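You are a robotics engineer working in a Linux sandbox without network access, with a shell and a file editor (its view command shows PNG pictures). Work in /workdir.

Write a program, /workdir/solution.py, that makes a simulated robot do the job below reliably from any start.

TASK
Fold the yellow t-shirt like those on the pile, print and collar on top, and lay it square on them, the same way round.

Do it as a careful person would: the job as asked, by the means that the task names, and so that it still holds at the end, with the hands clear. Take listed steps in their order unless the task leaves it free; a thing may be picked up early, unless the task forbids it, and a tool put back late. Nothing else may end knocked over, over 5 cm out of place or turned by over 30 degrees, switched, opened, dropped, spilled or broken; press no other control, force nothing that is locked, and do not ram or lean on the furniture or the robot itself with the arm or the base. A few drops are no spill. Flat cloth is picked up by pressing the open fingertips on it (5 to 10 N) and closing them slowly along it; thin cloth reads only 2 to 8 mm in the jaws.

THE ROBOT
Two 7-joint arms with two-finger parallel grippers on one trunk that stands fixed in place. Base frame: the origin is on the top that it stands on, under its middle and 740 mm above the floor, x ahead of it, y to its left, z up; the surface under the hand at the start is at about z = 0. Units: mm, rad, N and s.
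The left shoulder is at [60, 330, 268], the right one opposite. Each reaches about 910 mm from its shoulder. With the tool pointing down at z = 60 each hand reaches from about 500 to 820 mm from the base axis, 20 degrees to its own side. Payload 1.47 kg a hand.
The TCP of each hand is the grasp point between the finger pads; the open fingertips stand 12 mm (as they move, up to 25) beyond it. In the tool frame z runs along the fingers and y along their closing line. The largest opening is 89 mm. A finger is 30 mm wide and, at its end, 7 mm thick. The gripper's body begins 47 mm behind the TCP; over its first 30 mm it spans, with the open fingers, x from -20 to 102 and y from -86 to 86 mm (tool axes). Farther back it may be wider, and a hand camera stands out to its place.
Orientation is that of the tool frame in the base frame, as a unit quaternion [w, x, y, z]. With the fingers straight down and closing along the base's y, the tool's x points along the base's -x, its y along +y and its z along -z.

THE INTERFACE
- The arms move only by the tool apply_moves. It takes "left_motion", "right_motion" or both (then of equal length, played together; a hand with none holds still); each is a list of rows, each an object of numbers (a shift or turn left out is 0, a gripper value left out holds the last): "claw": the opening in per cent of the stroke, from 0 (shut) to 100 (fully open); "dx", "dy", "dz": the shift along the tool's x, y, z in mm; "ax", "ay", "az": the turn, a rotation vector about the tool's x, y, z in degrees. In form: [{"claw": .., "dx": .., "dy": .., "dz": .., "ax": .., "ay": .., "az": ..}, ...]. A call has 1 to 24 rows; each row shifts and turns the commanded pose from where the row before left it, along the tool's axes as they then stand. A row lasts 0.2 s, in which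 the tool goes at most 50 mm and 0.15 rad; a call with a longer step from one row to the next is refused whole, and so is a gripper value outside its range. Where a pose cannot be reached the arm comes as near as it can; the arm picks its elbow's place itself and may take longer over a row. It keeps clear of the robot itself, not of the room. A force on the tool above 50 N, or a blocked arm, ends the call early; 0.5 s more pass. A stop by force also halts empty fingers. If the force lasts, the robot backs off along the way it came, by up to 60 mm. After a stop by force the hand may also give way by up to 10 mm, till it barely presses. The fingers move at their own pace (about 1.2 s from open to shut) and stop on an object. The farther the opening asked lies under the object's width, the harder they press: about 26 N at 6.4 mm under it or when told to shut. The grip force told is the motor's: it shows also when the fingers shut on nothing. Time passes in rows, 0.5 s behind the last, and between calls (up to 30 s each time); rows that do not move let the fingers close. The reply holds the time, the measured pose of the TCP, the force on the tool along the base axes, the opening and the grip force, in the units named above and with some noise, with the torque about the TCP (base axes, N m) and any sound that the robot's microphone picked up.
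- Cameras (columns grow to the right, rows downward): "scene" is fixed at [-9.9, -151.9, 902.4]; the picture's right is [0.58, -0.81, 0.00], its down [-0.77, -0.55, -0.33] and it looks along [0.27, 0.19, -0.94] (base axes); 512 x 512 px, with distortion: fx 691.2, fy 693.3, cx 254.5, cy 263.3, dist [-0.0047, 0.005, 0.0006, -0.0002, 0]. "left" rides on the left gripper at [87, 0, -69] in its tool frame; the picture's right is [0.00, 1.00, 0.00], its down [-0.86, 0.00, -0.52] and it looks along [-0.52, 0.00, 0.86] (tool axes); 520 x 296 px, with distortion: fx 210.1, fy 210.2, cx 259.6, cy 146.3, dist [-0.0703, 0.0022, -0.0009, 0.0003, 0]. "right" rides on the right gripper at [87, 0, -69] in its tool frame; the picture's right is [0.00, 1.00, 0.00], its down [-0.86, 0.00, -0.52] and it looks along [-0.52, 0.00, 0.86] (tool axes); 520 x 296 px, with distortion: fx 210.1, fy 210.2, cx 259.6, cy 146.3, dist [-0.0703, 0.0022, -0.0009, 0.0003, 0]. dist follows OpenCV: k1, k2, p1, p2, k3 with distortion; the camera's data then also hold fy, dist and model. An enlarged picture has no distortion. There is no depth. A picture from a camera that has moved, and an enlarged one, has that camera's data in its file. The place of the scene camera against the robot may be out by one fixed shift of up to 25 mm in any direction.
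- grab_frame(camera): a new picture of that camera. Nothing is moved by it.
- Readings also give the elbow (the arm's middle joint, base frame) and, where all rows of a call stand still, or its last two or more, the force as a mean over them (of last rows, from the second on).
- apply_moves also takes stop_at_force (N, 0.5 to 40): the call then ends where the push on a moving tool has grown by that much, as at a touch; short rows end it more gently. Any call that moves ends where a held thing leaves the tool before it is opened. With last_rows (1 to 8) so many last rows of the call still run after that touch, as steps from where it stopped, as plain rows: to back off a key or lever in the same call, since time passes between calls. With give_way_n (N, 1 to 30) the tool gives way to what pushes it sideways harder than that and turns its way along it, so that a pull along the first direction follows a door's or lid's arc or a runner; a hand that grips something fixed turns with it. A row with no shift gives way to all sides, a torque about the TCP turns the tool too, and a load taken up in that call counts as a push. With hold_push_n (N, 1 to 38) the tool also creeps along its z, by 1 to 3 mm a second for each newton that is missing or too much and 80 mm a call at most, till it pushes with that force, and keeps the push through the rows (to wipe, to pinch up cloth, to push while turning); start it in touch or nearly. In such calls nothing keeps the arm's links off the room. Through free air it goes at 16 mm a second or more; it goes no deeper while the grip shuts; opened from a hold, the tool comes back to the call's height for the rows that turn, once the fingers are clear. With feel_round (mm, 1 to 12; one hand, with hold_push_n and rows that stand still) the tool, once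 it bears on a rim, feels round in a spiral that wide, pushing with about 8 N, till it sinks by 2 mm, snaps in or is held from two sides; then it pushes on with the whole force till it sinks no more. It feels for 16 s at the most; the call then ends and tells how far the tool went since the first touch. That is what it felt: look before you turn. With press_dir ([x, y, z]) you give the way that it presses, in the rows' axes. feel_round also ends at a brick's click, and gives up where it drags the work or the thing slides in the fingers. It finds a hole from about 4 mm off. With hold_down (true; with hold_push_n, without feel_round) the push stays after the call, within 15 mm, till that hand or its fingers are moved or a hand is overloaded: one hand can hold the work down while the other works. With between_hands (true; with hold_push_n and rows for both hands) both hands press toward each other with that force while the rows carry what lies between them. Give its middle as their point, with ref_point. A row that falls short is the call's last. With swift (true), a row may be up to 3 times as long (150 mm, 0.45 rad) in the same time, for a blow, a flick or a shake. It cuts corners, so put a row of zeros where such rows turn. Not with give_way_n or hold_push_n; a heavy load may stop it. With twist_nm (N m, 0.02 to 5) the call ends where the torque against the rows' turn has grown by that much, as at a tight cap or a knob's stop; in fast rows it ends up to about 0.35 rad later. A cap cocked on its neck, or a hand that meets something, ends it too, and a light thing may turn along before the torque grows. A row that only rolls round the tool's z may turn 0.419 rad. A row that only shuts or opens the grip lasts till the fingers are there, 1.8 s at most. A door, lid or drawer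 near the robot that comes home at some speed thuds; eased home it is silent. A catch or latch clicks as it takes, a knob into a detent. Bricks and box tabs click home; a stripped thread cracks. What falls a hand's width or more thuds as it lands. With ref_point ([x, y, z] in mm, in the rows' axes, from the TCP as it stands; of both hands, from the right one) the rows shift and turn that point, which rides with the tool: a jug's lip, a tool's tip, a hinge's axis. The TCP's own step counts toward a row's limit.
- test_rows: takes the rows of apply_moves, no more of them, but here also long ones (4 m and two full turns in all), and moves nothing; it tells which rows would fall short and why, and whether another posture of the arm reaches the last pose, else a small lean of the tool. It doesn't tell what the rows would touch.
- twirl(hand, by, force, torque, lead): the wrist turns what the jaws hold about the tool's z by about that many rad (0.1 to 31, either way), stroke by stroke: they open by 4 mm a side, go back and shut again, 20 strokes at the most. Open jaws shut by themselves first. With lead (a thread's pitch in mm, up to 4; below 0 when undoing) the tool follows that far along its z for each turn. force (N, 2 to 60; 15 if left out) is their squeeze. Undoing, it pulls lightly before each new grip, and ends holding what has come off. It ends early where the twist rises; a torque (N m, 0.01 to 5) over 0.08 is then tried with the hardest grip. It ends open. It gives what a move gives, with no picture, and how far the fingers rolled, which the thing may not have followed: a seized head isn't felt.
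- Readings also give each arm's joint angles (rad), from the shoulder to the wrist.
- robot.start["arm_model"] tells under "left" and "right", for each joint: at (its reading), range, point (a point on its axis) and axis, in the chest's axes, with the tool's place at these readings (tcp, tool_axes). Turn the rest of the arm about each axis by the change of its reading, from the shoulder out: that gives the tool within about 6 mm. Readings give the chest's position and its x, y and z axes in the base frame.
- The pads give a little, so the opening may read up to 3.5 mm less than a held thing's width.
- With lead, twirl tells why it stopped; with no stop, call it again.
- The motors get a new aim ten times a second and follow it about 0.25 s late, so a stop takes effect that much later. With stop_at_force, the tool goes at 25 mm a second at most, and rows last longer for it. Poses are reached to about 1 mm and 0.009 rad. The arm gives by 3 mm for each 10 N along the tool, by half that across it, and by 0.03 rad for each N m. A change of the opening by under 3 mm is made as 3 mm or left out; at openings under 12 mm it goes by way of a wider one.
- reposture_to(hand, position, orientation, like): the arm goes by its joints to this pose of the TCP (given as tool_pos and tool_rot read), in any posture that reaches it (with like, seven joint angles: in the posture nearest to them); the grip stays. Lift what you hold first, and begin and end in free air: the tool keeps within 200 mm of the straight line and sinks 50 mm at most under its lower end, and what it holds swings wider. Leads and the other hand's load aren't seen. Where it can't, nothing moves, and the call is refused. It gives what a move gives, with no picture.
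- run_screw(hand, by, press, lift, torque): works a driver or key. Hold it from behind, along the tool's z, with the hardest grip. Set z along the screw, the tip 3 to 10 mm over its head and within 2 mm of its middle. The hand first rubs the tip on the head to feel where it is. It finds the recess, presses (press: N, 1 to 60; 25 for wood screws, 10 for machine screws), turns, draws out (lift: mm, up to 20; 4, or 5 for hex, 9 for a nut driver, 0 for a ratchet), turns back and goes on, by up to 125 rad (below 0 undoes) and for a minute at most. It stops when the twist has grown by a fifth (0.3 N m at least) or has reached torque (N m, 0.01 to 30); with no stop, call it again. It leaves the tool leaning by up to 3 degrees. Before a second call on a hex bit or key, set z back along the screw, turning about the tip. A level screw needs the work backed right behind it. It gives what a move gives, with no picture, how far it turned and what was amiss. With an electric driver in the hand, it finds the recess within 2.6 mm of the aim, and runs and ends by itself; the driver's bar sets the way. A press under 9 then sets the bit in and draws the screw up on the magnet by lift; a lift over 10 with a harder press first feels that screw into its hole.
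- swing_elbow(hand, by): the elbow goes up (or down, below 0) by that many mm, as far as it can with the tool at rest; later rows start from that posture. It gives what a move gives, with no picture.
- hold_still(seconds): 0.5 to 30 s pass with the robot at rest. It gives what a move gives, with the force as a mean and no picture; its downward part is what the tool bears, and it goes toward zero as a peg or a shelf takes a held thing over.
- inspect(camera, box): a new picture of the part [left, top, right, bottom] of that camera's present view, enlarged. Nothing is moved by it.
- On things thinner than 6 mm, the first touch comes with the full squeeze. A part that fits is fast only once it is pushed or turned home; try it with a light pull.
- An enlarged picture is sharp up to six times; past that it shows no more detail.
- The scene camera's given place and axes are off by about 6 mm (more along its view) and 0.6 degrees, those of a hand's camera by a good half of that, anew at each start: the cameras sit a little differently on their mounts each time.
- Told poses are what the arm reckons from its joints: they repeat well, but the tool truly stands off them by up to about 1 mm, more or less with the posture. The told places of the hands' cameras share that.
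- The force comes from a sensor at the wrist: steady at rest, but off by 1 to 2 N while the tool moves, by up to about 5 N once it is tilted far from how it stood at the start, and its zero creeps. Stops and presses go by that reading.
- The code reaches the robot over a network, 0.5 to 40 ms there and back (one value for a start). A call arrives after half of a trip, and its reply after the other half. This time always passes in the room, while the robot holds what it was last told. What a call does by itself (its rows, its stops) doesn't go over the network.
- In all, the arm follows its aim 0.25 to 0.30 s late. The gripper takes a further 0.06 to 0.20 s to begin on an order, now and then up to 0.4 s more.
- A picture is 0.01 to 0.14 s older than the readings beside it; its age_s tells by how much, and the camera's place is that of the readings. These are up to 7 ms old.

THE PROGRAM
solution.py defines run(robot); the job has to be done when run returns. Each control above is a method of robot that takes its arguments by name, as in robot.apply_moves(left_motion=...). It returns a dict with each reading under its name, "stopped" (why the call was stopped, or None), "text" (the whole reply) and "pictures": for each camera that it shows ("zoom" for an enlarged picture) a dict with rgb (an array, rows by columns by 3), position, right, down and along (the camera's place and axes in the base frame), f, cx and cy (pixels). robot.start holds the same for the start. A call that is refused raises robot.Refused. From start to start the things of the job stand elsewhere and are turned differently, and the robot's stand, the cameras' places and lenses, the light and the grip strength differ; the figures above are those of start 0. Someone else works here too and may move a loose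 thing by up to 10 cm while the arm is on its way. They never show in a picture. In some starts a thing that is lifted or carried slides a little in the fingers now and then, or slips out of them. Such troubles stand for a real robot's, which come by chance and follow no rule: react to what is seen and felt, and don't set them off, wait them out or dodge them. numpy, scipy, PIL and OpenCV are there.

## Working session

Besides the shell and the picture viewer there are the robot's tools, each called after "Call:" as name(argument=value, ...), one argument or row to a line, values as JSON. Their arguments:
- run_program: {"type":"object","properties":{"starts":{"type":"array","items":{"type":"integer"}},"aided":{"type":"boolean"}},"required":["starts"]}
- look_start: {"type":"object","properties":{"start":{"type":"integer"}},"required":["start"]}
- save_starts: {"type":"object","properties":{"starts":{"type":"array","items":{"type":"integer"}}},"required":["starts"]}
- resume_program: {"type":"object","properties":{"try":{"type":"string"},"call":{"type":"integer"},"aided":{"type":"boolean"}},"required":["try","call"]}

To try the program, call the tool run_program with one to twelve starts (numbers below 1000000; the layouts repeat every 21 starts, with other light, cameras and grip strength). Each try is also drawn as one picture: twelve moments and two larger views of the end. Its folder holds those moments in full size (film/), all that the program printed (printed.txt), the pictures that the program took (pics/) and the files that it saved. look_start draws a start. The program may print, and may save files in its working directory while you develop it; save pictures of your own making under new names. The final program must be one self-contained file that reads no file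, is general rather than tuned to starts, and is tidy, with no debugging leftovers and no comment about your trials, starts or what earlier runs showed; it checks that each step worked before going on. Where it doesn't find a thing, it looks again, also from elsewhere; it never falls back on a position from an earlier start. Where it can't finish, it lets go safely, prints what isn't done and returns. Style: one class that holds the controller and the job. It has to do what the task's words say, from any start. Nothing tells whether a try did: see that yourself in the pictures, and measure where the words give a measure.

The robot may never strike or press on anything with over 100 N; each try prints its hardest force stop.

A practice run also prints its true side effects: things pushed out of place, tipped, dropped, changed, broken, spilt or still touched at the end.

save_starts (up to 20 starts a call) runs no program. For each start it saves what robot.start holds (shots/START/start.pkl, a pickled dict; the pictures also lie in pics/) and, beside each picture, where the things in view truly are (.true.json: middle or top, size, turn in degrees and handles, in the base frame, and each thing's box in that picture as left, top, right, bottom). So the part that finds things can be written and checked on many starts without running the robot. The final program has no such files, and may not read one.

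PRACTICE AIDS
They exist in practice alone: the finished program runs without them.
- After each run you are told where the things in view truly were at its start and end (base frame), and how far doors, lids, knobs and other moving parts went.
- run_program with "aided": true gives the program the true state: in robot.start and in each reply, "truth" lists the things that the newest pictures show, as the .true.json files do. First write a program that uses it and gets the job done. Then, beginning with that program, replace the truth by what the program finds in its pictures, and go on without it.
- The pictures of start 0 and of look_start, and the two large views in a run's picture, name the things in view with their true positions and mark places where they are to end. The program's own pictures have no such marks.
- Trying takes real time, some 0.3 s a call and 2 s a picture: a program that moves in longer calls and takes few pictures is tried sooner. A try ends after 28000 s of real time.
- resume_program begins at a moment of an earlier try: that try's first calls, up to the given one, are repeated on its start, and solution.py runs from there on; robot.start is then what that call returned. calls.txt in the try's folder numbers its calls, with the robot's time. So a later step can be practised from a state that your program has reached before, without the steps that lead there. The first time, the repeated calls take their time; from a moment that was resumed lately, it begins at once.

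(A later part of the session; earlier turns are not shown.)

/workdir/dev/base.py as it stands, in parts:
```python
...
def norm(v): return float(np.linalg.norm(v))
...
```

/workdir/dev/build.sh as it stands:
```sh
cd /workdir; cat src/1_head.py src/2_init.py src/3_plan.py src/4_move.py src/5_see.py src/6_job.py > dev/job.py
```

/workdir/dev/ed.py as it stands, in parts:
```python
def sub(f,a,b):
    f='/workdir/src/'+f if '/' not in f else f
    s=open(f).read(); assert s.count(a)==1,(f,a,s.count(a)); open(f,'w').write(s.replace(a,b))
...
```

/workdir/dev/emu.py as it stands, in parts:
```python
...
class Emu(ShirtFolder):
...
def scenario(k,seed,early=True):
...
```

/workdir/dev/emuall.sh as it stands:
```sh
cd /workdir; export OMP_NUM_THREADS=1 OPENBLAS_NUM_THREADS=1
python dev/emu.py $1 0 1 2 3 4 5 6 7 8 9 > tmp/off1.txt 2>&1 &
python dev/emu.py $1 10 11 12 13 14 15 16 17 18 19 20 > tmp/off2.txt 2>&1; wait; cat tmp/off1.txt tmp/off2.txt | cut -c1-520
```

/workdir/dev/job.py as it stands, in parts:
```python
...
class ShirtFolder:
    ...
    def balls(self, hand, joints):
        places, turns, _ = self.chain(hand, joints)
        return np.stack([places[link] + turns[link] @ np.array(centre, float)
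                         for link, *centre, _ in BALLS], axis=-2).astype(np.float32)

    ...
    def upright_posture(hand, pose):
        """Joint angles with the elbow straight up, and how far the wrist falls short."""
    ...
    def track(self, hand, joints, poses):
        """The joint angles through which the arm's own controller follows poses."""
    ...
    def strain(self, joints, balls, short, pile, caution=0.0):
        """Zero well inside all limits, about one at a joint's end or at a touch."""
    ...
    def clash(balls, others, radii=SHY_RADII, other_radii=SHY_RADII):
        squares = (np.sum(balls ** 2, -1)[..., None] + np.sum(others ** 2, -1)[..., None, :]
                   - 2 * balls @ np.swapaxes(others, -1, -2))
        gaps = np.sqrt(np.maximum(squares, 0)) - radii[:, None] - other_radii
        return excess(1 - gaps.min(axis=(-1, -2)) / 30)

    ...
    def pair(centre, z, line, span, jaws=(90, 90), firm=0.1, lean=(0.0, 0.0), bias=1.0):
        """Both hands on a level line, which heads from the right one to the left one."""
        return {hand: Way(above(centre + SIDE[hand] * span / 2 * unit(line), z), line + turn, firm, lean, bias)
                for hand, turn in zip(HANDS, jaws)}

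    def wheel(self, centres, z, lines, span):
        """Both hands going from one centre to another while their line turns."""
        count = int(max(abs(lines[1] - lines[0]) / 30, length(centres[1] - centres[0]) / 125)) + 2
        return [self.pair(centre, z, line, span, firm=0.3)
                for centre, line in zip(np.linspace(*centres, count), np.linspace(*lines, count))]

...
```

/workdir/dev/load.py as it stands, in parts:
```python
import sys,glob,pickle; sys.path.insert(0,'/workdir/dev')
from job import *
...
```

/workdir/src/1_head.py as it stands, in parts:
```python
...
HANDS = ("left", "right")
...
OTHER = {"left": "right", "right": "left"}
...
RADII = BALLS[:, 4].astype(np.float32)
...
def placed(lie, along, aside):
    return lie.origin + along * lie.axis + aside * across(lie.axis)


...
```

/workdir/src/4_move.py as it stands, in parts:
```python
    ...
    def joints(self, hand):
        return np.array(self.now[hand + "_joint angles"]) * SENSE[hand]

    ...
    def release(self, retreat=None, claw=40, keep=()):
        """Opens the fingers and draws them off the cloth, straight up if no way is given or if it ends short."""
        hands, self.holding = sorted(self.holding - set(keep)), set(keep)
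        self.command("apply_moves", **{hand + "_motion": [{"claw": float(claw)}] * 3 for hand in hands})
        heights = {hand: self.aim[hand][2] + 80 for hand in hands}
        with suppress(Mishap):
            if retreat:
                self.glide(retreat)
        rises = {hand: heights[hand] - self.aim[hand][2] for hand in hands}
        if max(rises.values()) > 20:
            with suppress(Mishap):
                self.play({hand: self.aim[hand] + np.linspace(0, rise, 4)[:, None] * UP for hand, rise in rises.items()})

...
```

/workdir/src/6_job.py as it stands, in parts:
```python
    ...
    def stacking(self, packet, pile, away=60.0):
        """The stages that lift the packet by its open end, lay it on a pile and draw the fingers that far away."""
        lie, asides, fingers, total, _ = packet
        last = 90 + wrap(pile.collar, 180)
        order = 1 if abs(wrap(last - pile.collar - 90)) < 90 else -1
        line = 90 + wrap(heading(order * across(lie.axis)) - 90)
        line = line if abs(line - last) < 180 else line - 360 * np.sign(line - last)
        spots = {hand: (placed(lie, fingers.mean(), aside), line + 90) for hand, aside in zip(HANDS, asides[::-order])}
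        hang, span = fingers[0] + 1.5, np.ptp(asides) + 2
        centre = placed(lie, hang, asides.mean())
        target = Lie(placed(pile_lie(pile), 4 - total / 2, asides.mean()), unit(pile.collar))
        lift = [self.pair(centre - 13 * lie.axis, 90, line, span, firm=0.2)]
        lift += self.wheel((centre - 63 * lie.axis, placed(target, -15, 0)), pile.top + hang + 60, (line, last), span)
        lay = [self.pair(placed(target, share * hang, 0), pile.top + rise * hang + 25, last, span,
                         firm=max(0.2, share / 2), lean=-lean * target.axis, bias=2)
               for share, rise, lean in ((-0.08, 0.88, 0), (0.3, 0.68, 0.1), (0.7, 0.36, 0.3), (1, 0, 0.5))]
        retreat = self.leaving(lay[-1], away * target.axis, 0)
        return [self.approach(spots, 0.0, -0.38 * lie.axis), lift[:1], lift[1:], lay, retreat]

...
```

```bash
cd /workdir; python - <<'E'
import sys; sys.path.insert(0,'/workdir/dev')
from ed import *
sub('4_move.py','rises = {hand: heights[hand] - self.aim[hand][2] for hand in hands}','rises = {hand: max(heights[hand] - self.aim[hand][2], 0) for hand in hands}')
E
bash dev/build.sh; THICK=4 bash dev/emuall.sh 5
```

```text
== 0 room trail:1/0.00 trail:1/0.00 spread:2/0.00 spread2:2/0.00 spread2:2/0.00 lay:12/0.04 lay:9/0.00 relay:9/0.00 respread:2/0.00 fold:6/0.07 fold:8/0.04 halve:16/0.14 bring:25/0.19 stack:55/0.45 !!an arm has no room in stack:1472>glide:554 l[168, -255, 277, -75, -4, -16] q[-1.15  0.35 -0.15  1.4  -0.24  1.33  0.09] r[201, -385, 277, -75, 24, -12] q[-0.59 -0.71 -0.    2.42  0.12  1.88  0.69]
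 return 18s
== 1 [l>[331 423]] room:1/0.00 trail:1/0.00 trail:0/0.00 spread:2/0.00 spread2:2/0.00 spread2:2/0.00 lay:11/0.02 lay:9/0.02 relay:10/0.01 respread:2/0.00 fold:10/0.34 fold:5/0.02 halve:15/0.06 bring:24/0.19 stack:25/0.07 [l>[205 -81]] return 24s
== 2 room trail:7/0.01 trail:0/0.00 spread:2/0.00 spread2:2/0.00 spread2:2/0.00 lay:9/0.00 lay:9/0.03 relay:8/0.03 respread:3/0.00 fold:10/0.31 fold:5/0.02 halve:21/0.18 [l>[241 532]] bring:7/0.00 stack:70/0.48 [l>[221 532]] return 30s
== 3 room trail:1/0.00 trail:0/0.00 spread:2/0.00 spread2:2/0.01 spread2:3/0.05 lay:7/0.01 lay:10/0.01 relay:7/0.02 respread:3/0.01 fold:9/0.09 fold:5/0.02 halve:12/0.02 bring:7/0.00 stack:30/0.04 return 18s
== 4 room trail:0/0.00 trail:0/0.00 spread:2/0.00 spread2:2/0.00 spread2:3/0.00 lay:7/0.01 lay:10/0.01 relay:6/0.02 respread:3/0.02 fold:10/0.11 fold:5/0.02 halve:15/0.29 bring:7/0.00 stack:26/0.01 return 15s
== 5 [r>[408 305]] [r>[368 374]] room:7/0.00 trail:0/0.00 trail:0/0.00 spread:2/0.00 spread2:3/0.01 spread2:3/0.03 lay:7/0.01 lay:9/0.03 relay:7/0.01 respread:3/0.01 fold:8/0.03 fold:5/0.01 halve:17/0.21 bring:7/0.00 stack:33/0.04 [l>[408 305]] [l>[321 255]] return 32s
== 6 room trail:7/0.06 trail:0/0.00 spread:2/0.00 spread2:2/0.00 spread2:2/0.00 lay:8/0.00 lay:9/0.03 relay:7/0.00 respread:3/0.00 fold:8/0.23 fold:5/0.04 halve:14/0.11 [l>[374 464]] bring:7/0.00 stack:37/0.03 [l>[217 552]] return 32s
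== 7 room trail:0/0.00 trail:0/0.00 spread:2/0.00 spread2:2/0.00 spread2:3/0.00 lay:8/0.03 lay:9/0.04 relay:7/0.03 respread:3/0.00 fold:10/0.10 fold:5/0.04 halve:31/0.29 bring:7/0.00 stack:26/0.05 return 24s
== 8 [r>[ 367 -356]] room:21/0.23 trail:0/0.00 trail:1/0.00 spread:1/0.00 spread2:2/0.00 spread2:2/0.00 lay:7/0.02 lay:11/0.07 relay:7/0.02 respread:3/0.00 fold:5/0.04 fold:7/0.02 halve:10/0.01 bring:22/0.16 stack:37/0.13 [r>[ 254 -145]] return 42s
== 9 room trail:10/0.12 trail:0/0.00 spread:3/0.00 spread2:2/0.00 spread2:2/0.00 lay:8/0.00 lay:10/0.03 relay:7/0.00 respread:3/0.00 fold:8/0.20 fold:5/0.04 halve:15/0.13 [l>[391 666]] [l>[319 396]] bring:7/0.00 stack:33/0.25 [l>[391 666]] [l>[295 692]] return 40s
== 10 [l>[323 363]] room:7/0.00 trail:1/0.00 trail:0/0.00 spread:2/0.00 spread2:2/0.00 spread2:2/0.00 lay:8/0.03 lay:9/0.05 relay:7/0.00 respread:2/0.00 fold:7/0.01 fold:5/0.03 halve:13/0.07 bring:7/0.00 stack:30/0.20 [l>[273 108]] return 24s
== 11 room trail:0/0.00 trail:0/0.00 spread:2/0.00 spread2:2/0.00 spread2:3/0.00 lay:7/0.02 lay:9/0.04 relay:7/0.02 respread:3/0.00 fold:10/0.11 fold:5/0.02 halve:12/0.02 bring:7/0.02 stack:26/0.03 return 21s
== 12 room trail:0/0.00 trail:1/0.00 spread:2/0.00 spread2:2/0.00 spread2:2/0.00 lay:12/0.03 lay:9/0.00 relay:10/0.03 respread:3/0.00 fold:5/0.04 fold:8/0.20 halve:17/0.14 bring:11/0.13 stack:31/0.13 return 20s
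== 13 room trail:3/0.07 trail:0/0.00 spread:2/0.00 spread2:7/0.01 spread2:7/0.02 lay:7/0.01 lay:11/0.03 relay:7/0.01 respread:2/0.00 fold:11/0.10 fold:6/0.02 halve:20/0.27 [l>[373 621]] [l>[341 363]] bring:16/0.40 stack:35/0.40 [l>[373 621]] [l>[214 641]] return 37s
== 14 room trail:0/0.00 trail:0/0.00 spread:2/0.00 spread2:7/0.01 spread2:7/0.01 lay:9/0.02 lay:10/0.06 relay:7/0.02 respread:2/0.00 fold:8/0.02 fold:6/0.04 halve:14/0.22 bring:8/0.03 stack:35/0.05 return 23s
== 15 room trail:0/0.01 trail:0/0.01 spread:2/0.01 spread2:7/0.02 spread2:7/0.03 lay:8/0.04 lay:18/0.18 relay:8/0.04 respread:3/0.02 fold:21/0.40 fold:6/0.00 halve:34/0.49 bring:14/0.30 stack:47/0.30 return 18s
== 16 room trail:3/0.05 trail:0/0.00 spread:2/0.00 spread2:2/0.00 spread2:3/0.00 lay:9/0.00 lay:10/0.03 relay:8/0.00 respread:3/0.00 fold:8/0.02 fold:5/0.02 halve:24/0.24 bring:7/0.00 stack:40/0.03 return 22s
== 17 room trail:1/0.00 trail:0/0.00 spread:2/0.00 spread2:2/0.00 spread2:2/0.00 lay:9/0.01 lay:9/0.03 relay:8/0.03 respread:3/0.00 fold:9/0.26 fold:5/0.02 halve:21/0.16 bring:7/0.00 stack:30/0.06 return 21s
== 18 room trail:0/0.00 trail:0/0.00 spread:2/0.00 spread2:2/0.00 spread2:3/0.00 lay:9/0.06 lay:9/0.03 relay:7/0.00 respread:3/0.00 fold:8/0.28 fold:5/0.03 halve:13/0.27 bring:7/0.01 stack:29/0.05 return 21s
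== 19 [r>[286 361]] room:18/0.33 trail:0/0.00 trail:2/0.05 spread:3/0.05 spread2:10/0.13 spread2:5/0.10 lay:8/0.02 lay:19/0.23 relay:10/0.07 respread:7/0.17 fold:20/0.22 fold:6/0.02 halve:34/0.14 bring:16/0.22 stack:50/0.21 [l>[275 282]] return 30s
== 20 [r>[287  -8]] [l>[423  28]] [l>[329 376]] room:7/0.00 trail:1/0.01 trail:0/0.00 spread:2/0.00 spread2:2/0.00 spread2:2/0.00 lay:8/0.00 lay:9/0.03 relay:7/0.00 respread:3/0.00 fold:6/0.15 fold:5/0.03 halve:15/0.16 bring:7/0.00 stack:25/0.04 [l>[397 125]] [l>[261  89]] return 40s
```

```bash
cd /workdir; cat > tmp/r0.py <<'E'
import sys,re; sys.path.insert(0,'/workdir/dev')
import emu
from emu import *
f=Emu.foresee; st=Emu.stack; on=[0]
def fs(s,paths):
    r=f(s,paths)
    if on[0] and s.stacked:
        print([s.aim[h].round().astype(int).tolist() for h in HANDS],r[0],r[1],np.round(r[2],1).tolist()[:14],[round(s.joints(h)[2],2) for h in HANDS])
        if r[2][:3].max()>1.2:
            for h in HANDS:
                q=s.track(h,s.joints(h),paths[h][:3]); u=s.upright_posture(h,paths[h][:3])[0]
                for tag,k in (('tracked',q),('upright',u)):
                    b=s.balls(h,k); o=s.balls(OTHER[h],s.track(OTHER[h],s.joints(OTHER[h]),paths[OTHER[h]][:3]))
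                    g=np.linalg.norm(b[-1][:,None]-o[-1][None],axis=-1)-RADII[:,None]-RADII
                    print('   ',h,tag,s.strain(k,b,0,None),s.clash(b,o,RADII,RADII),np.unravel_index(g.argmin(),g.shape),k[:,2])
    return r
def stack(s,p): on[0]=1; st(s,p)
Emu.foresee=fs; Emu.stack=stack
print(scenario(int(sys.argv[1]),int(sys.argv[2]),int(sys.argv[3])))
E
THICK=4 python tmp/r0.py 0 5 1 | cut -c1-240
```

```text
[[288, 77, 90, 2, 0, 0], [424, 82, 90, 2, 12, 0]] 24 None [0.0, 0.0, 0.0, 0.0, 0.0, 0.0, 0.0, 0.0, 0.0, 0.0, 0.0, 0.0, 0.0, 0.0] [np.float64(0.15), np.float64(-0.0)]
[[183, -206, 278, -63, 0, -4], [242, -325, 278, -63, 24, -24]] 2 right [0.0, 0.0, 0.0, 0.7, 4.2, 10.2, 17.5, 25.0, 31.5, 31.0, 30.5, 29.8, 29.0, 28.1] [np.float64(-0.1), np.float64(-0.32)]
[[173, -238, 278, -71, 0, -12], [216, -367, 278, -71, 24, -24]] 0 right [0.0, 0.7, 4.2, 10.2, 17.5, 25.0, 31.5, 31.1, 30.5, 29.8, 29.0, 28.1, 27.0] [np.float64(-0.13), np.float64(-0.39)]
    left tracked [0. 0. 0.] [0. 0. 0.] (np.int64(17), np.int64(14)) [-0.13 -0.14 -0.15]
    left upright [0. 0. 0.] [0. 0. 0.] (np.int64(17), np.int64(14)) [-0. -0. -0.]
    right tracked [0.   0.68 4.21] [0. 0. 0.] (np.int64(14), np.int64(17)) [-0.4  -0.43 -0.46]
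    right upright [0.   0.   0.24] [0. 0. 0.] (np.int64(14), np.int64(17)) [-0. -0. -0.]
[[173, -238, 278, -71, 0, -12], [216, -367, 278, -71, 24, -24]] 1 right [0.0, 0.0, 1.1, 3.7, 7.0, 10.4, 13.4, 12.8, 12.2, 11.6, 10.8, 10.0, 9.1] [np.float64(-0.13), np.float64(-0.0)]
[[170, -247, 278, -74, -2, -14], [209, -376, 278, -74, 24, -18]] 0 right [0.0, 1.1, 3.7, 7.0, 10.4, 13.4, 12.8, 12.2, 11.6, 10.8, 10.0, 9.1] [np.float64(-0.14), np.float64(-0.06)]
    left tracked [0. 0. 0.] [0. 0. 0.] (np.int64(17), np.int64(14)) [-0.14 -0.15 -0.16]
    left upright [0. 0. 0.] [0. 0. 0.] (np.int64(17), np.int64(14)) [-0. -0. -0.]
    right tracked [0.01 1.15 3.69] [0. 0. 0.] (np.int64(14), np.int64(17)) [-0.06 -0.13 -0.2 ]
    right upright [0.   0.24 0.45] [0. 0. 0.] (np.int64(14), np.int64(17)) [-0. -0. -0.]
[[170, -247, 278, -74, -2, -14], [209, -376, 278, -74, 24, -18]] 0 right [0.0, 0.7, 2.6, 5.1, 7.7, 10.0, 9.5, 9.0, 8.4, 7.8, 7.0, 6.3] [np.float64(-0.14), np.float64(-0.0)]
    left tracked [0. 0. 0.] [0. 0. 0.] (np.int64(17), np.int64(14)) [-0.14 -0.15 -0.16]
    left upright [0. 0. 0.] [0. 0. 0.] (np.int64(17), np.int64(14)) [-0. -0. -0.]
    right tracked [0.   0.67 2.56] [0. 0. 0.] (np.int64(14), np.int64(17)) [ 0.   -0.07 -0.14]
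    right upright [0.   0.24 0.45] [0. 0. 0.] (np.int64(14), np.int64(17)) [-0. -0. -0.]
[[168, -256, 278, -76, -4, -16], [202, -386, 278, -76, 24, -12]] 0 right [0.7, 2.6, 5.1, 7.7, 10.0, 9.5, 9.0, 8.4, 7.8, 7.0, 6.3] [np.float64(-0.15), np.float64(-0.07)]
    left tracked [0. 0. 0.] [0. 0. 0.] (np.int64(17), np.int64(14)) [-0.15 -0.16 -0.18]
    left upright [0. 0. 0.] [0. 0. 0.] (np.int64(17), np.int64(14)) [-0. -0. -0.]
    right tracked [0.67 2.56 5.09] [0. 0. 0.] (np.int64(14), np.int64(17)) [-0.07 -0.14 -0.21]
    right upright [0.24 0.45 0.16] [0. 0. 0.] (np.int64(14), np.int64(17)) [-0. -0. -0.]
[[168, -256, 278, -76, -4, -16], [202, -386, 278, -76, 24, -12]] 0 right [0.2, 1.4, 3.1, 4.9, 6.5, 6.1, 5.6, 5.2, 4.6, 4.1, 3.5] [np.float64(-0.15), np.float64(-0.0)]
    left tracked [0. 0. 0.] [0. 0. 0.] (np.int64(17), np.int64(14)) [-0.15 -0.16 -0.18]
    left upright [0. 0. 0.] [0. 0. 0.] (np.int64(17), np.int64(14)) [-0. -0. -0.]
    right tracked [0.24 1.41 3.12] [0. 0. 0.] (np.int64(14), np.int64(17)) [ 0.   -0.08 -0.15]
    right upright [0.24 0.45 0.16] [0. 0. 0.] (np.int64(14), np.int64(17)) [-0. -0. -0.]
== 0 room trail:1/0.00 trail:1/0.00 spread:2/0.00 spread2:2/0.00 spread2:2/0.00 lay:12/0.04 lay:9/0.00 relay:9/0.00 respread:2/0.00 fold:6/0.07 fold:8/0.04 halve:16/0.14 bring:25/0.19 stack:55/0.45 !!an arm has no room in stack:17>stack:147
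 return
```

```bash
cd /workdir; python - <<'E'
import sys; sys.path.insert(0,'/workdir/dev')
from ed import *
sub('6_job.py','''        lift = [self.pair(centre - 13 * lie.axis, 90, line, span, firm=0.2)]
        lift += self.wheel((centre - 63 * lie.axis, placed(target, -15, 0)), pile.top + hang + 60, (line, last), span)
''','''        over, high = placed(target, -15, 0), pile.top + hang + 60
        peel = [self.pair(centre - 13 * lie.axis, 90, line, span, firm=0.2)]
        lift = self.wheel((centre - 63 * lie.axis, np.array([max(over[0], 280), over[1]])), high, (line, last), span)
        lift += [self.pair(over, high, last, span, firm=0.3)] * int(over[0] < 280)
''')
sub('6_job.py','-0.38 * lie.axis), lift[:1], lift[1:], lay, retreat]','-0.38 * lie.axis), peel, lift, lay, retreat]')
E
bash dev/build.sh; THICK=4 python tmp/r0.py 0 5 1 | cut -c1-240; export OMP_NUM_THREADS=1; for s in 1 2 3 4 6 7; do THICK=$((s%2*3+4)) python dev/emu.py -$s 0 1 8 2 | cut -c1-330 > tmp/o$s.txt & [ $((s%2)) = 0 ] && wait; done; wait; cat tmp/o[1-7].txt
```

```text
[[288, 77, 90, 2, 0, 0], [424, 82, 90, 2, 12, 0]] 24 None [0.0, 0.0, 0.0, 0.0, 0.0, 0.0, 0.0, 0.0, 0.0, 0.0, 0.0, 0.0, 0.0, 0.0] [np.float64(0.15), np.float64(-0.0)]
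[[276, -206, 278, -63, 0, 0], [336, -325, 278, -63, 24, 0]] 7 right [0.0, 0.0, 0.0, 0.0, 0.0, 0.0, 0.0, 0.0, 0.4, 1.8, 4.2, 7.2, 10.5, 13.2] [np.float64(-0.03), np.float64(-0.39)]
[[287, -345, 278, -96, -12, 12], [273, -481, 278, -96, 12, -12]] 0 right [0.0, 0.4, 1.9, 4.2, 7.2, 10.5, 13.3, 16.1, 18.9, 21.6, 24.1] [np.float64(-0.09), np.float64(-0.47)]
    left tracked [0. 0. 0.] [0. 0. 0.] (np.int64(17), np.int64(13)) [-0.09 -0.14 -0.18]
    left upright [0. 0. 0.] [0. 0. 0.] (np.int64(17), np.int64(13)) [-0. -0. -0.]
    right tracked [0.   0.37 1.85] [0. 0. 0.] (np.int64(13), np.int64(17)) [-0.48 -0.5  -0.53]
    right upright [0. 0. 0.] [0. 0. 0.] (np.int64(13), np.int64(17)) [-0. -0. -0.]
[[287, -345, 278, -96, -12, 12], [273, -481, 278, -96, 12, -12]] 5 right [0.0, 0.0, 0.0, 0.0, 0.0, 0.1, 0.6, 1.2, 2.0, 2.8, 3.7] [np.float64(-0.09), np.float64(-0.0)]
[[217, -345, 278, -96, -24, -12], [203, -481, 278, -96, 24, 0]] 0 right [0.1, 0.6, 1.2, 2.0, 2.8, 3.7] [np.float64(-0.31), np.float64(-0.26)]
[[217, -345, 278, -96, -24, -12], [203, -481, 278, -96, 24, 0]] 5 None [0.0, 0.0, 0.0, 0.0, 0.0, 0.0] [np.float64(-0.31), np.float64(-0.0)]
[[147, -345, 278, -111, -36, -36], [132, -481, 278, -96, 12, 0]] 19 None [0.0, 0.0, 0.0, 0.0, 0.0, 0.0, 0.0, 0.0, 0.0, 0.0, 0.0, 0.0, 0.0, 0.0] [np.float64(-0.0), np.float64(-0.06)]
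[[318, -363, 91, -96, -24, -12], [304, -499, 85, -96, 0, -24]] 5 None [0.0, 0.0, 0.0, 0.0, 0.0, 0.0] [np.float64(0.21), np.float64(0.68)]
== 0 room trail:1/0.00 trail:1/0.00 spread:2/0.00 spread2:2/0.00 spread2:2/0.00 lay:12/0.04 lay:9/0.00 relay:9/0.00 respread:2/0.00 fold:6/0.07 fold:8/0.04 halve:16/0.14 bring:25/0.19 stack:50/0.17 return
== 0 room fold:5/0.04 fold:9/0.28 halve:15/0.11 bring:12/0.14 stack:38/0.23 return 6s
== 1 [l>[317 408]] room:33/0.42 fold:6/0.09 fold:6/0.03 halve:18/0.10 bring:10/0.01 stack:36/0.11 [l>[196 -78]] return 22s
== 8 [r>[ 372 -352]] room:26/0.33 fold:5/0.02 fold:11/0.13 halve:11/0.01 bring:27/0.33 stack:38/0.33 [r>[ 259 -140]] return 14s
== 2 room fold:8/0.04 fold:5/0.01 halve:21/0.09 [l>[310 539]] bring:7/0.00 stack:44/0.07 [l>[230 538]] return 19s
== 0 room fold:6/0.05 fold:8/0.24 halve:12/0.05 bring:10/0.06 stack:54/0.14 return 11s
== 1 [l>[327 416]] room:1/0.00 fold:7/0.02 fold:6/0.03 halve:16/0.04 bring:24/0.07 stack:26/0.07 [l>[202 -88]] return 26s
== 8 [r>[ 356 -348]] room:26/0.33 fold:5/0.02 fold:10/0.09 halve:13/0.04 bring:23/0.22 stack:46/0.33 [r>[ 253 -154]] return 25s
== 2 room fold:9/0.07 fold:5/0.01 halve:20/0.09 [l>[238 530]] [l>[240 410]] bring:7/0.01 stack:42/0.06 [r>[239 470]] [r>[238 530]] [l>[218 530]] return 41s
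== 0 room fold:6/0.03 fold:10/0.35 halve:11/0.03 bring:27/0.07 stack:56/0.28 return 8s
== 1 [l>[323 417]] room:1/0.00 fold:8/0.22 fold:5/0.03 halve:12/0.07 bring:25/0.17 stack:43/0.19 [l>[198 -87]] return 20s
== 8 [r>[ 363 -348]] room:26/0.33 fold:5/0.02 fold:10/0.12 halve:13/0.23 bring:27/0.33 stack:38/0.33 [r>[ 260 -154]] return 13s
== 2 room fold:8/0.05 fold:5/0.01 halve:22/0.07 bring:85/1.01 stack:66/0.34 return 17s
== 0 room fold:6/0.03 fold:7/0.00 halve:12/0.06 bring:27/0.07 stack:50/0.23 return 14s
== 1 [l>[325 409]] room:32/0.40 fold:6/0.16 fold:5/0.03 halve:13/0.08 bring:28/0.26 stack:36/0.19 [l>[204 -76]] return 28s
== 8 [r>[ 343 -334]] room:27/0.11 fold:5/0.02 fold:15/0.36 halve:15/0.20 bring:25/0.10 stack:39/0.10 [r>[ 249 -157]] return 19s
== 2 room fold:8/0.04 fold:5/0.03 halve:15/0.13 bring:85/1.05 stack:73/0.45 return 26s
== 0 room fold:6/0.03 fold:7/0.02 halve:10/0.02 bring:23/0.07 stack:53/0.34 return 13s
== 1 [l>[325 407]] room:33/0.42 fold:5/0.12 fold:5/0.03 halve:15/0.09 bring:28/0.21 stack:44/0.20 !!an arm has no room in stack:1469>grasp_packet:1463>glide:554 l[433, -141, 2, -4, 0, 20] q[-1.04  0.94  0.09  1.19  0.15  1.29 -0.96] r[315, -135, 2, -34, -11, 2] q[ 0.47 -0.06  0.22  2.83 -0.57  0.33  1.83]
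 [l>[204 -78]] return 18s
== 8 [r>[ 366 -348]] room:26/0.33 fold:5/0.05 fold:10/0.14 halve:12/0.04 bring:29/0.33 stack:37/0.33 [r>[ 263 -154]] return 16s
== 2 room fold:7/0.22 fold:5/0.03 halve:13/0.06 [l>[240 529]] [l>[243 389]] bring:7/0.00 stack:42/0.17 [r>[241 469]] [r>[240 529]] [l>[220 529]] return 33s
== 0 room fold:5/0.04 fold:7/0.17 halve:14/0.09 bring:11/0.12 stack:53/0.14 return 5s
== 1 [l>[322 408]] room:33/0.41 fold:9/0.25 fold:6/0.04 halve:18/0.07 bring:12/0.03 stack:36/0.14 [l>[201 -77]] return 16s
== 8 [r>[ 370 -351]] room:26/0.33 fold:5/0.01 fold:12/0.12 halve:25/0.21 bring:27/0.33 stack:36/0.33 [r>[ 266 -157]] return 13s
== 2 room fold:10/0.32 fold:6/0.04 halve:16/0.23 [l>[317 541]] bring:7/0.03 stack:46/0.22 [l>[217 539]] return 17s
```

```bash
cd /workdir; ls; wc -l src/*.py; grep -n "def grasp_packet" -A48 src/6_job.py
```

```text
dev
pics
runs
shots
solution.py
src
start0
tmp
  188 src/1_head.py
   19 src/2_init.py
  259 src/3_plan.py
  258 src/4_move.py
  303 src/5_see.py
  689 src/6_job.py
 1716 total
424:    def grasp_packet(self, packet):
425-        """Pinches the packet beside its collar, and deeper if its lowest layer is not in the jaws.
426-
427-        Returns the paths for the rest of the way.
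428-        """
429-        for deeper in (0, 8, 16):
430-            deep = packet._replace(fingers=packet.fingers + [-deeper, deeper / 3])
431-            grasp, *paths = self.first_easy([[self.stacking(deep, self.pile, away)]
432-                                             for away in (np.ptp(deep.fingers) + 3, 52, 44, 36)])
433-            self.pinch(grasp, int(min(np.ptp(deep.fingers) / STROKE * 100, 100)), -packet.lie.axis, 10 + deeper / 4)
434-            if min(self.now[hand + "_opening"] for hand in HANDS) > FULL_HOLD or deeper == 16:
435-                return paths
436-            self.glide({hand: [self.aim[hand] + 17 * UP] for hand in HANDS})
437-            sweep = np.r_[55 * packet.lie.axis, 0, 0, 0, 0]
438-            self.release({hand: [self.aim[hand] + sweep, self.aim[hand] + sweep + 85 * UP] for hand in HANDS}, 45)
439-
440-    def stack(self, packet):
441-        """Lays the packet on the pile."""
442-        peel, lift, lay, retreat = self.grasp_packet(packet)
443-        for hand in HANDS:
444-            lay[hand][-1], retreat[hand] = (self.afloat(poses, -unit(self.pile.collar)) for poses in (lay[hand][-1], retreat[hand]))
445-        self.glide(peel, 25)
446-        self.stacked = True
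447-        self.glide(lift, 30)
448-        self.settle(1.0)
449-        self.glide(lay, 20)
450-        self.release(retreat, 45)
451-
452-    def lies_square(self, packet):
453-        """Whether the packet covers the pile, with its print in the middle and nothing sticking out; it then joins the pile."""
454-        pile, lie = self.pile, pile_lie(self.pile)
455-        view = self.look(above(pile.centre, pile.top), 0, 470.0)[1]
456-        mark = self.print_centre(view, pile.top + 28, pile.centre)
457-        if mark is None:
458-            return False
459-        mask = self.blobs(self.solid(*self.colours(view, pile.top + 20)[:2]), 0)[0]
460-        points = local(lie, self.cells[mask])
461-        beyond = np.array([-points.min(0), points.max(0)]) - [pile.length / 2, pile.width / 2]
462-        along, aside = local(lie, mark)
463-        short = pile.length / 2 - np.array([packet.mark - along, packet.length - packet.mark + along])
464-        self.note("square", beyond.ravel(), "short", short, "print off", local(lie, mark) - pile.mark)
465-        seen = self.fit_pile(view, pile.top + 28, mark)
466-        if seen is None or (beyond > [[21, 19], [26, 19]]).any() or (short > [22, 15]).any() or abs(aside) > 16:
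467-            return False
468-        self.pile = laden(pile)._replace(mark=local(lie, mark), skew=wrap(seen.collar - pile.collar))
469-        return True
470-
471-    def take_away(self, places, z, courses):
472-        """Pinches the shirt at the first of some places that gives a hold, and sets it down elsewhere."""
```

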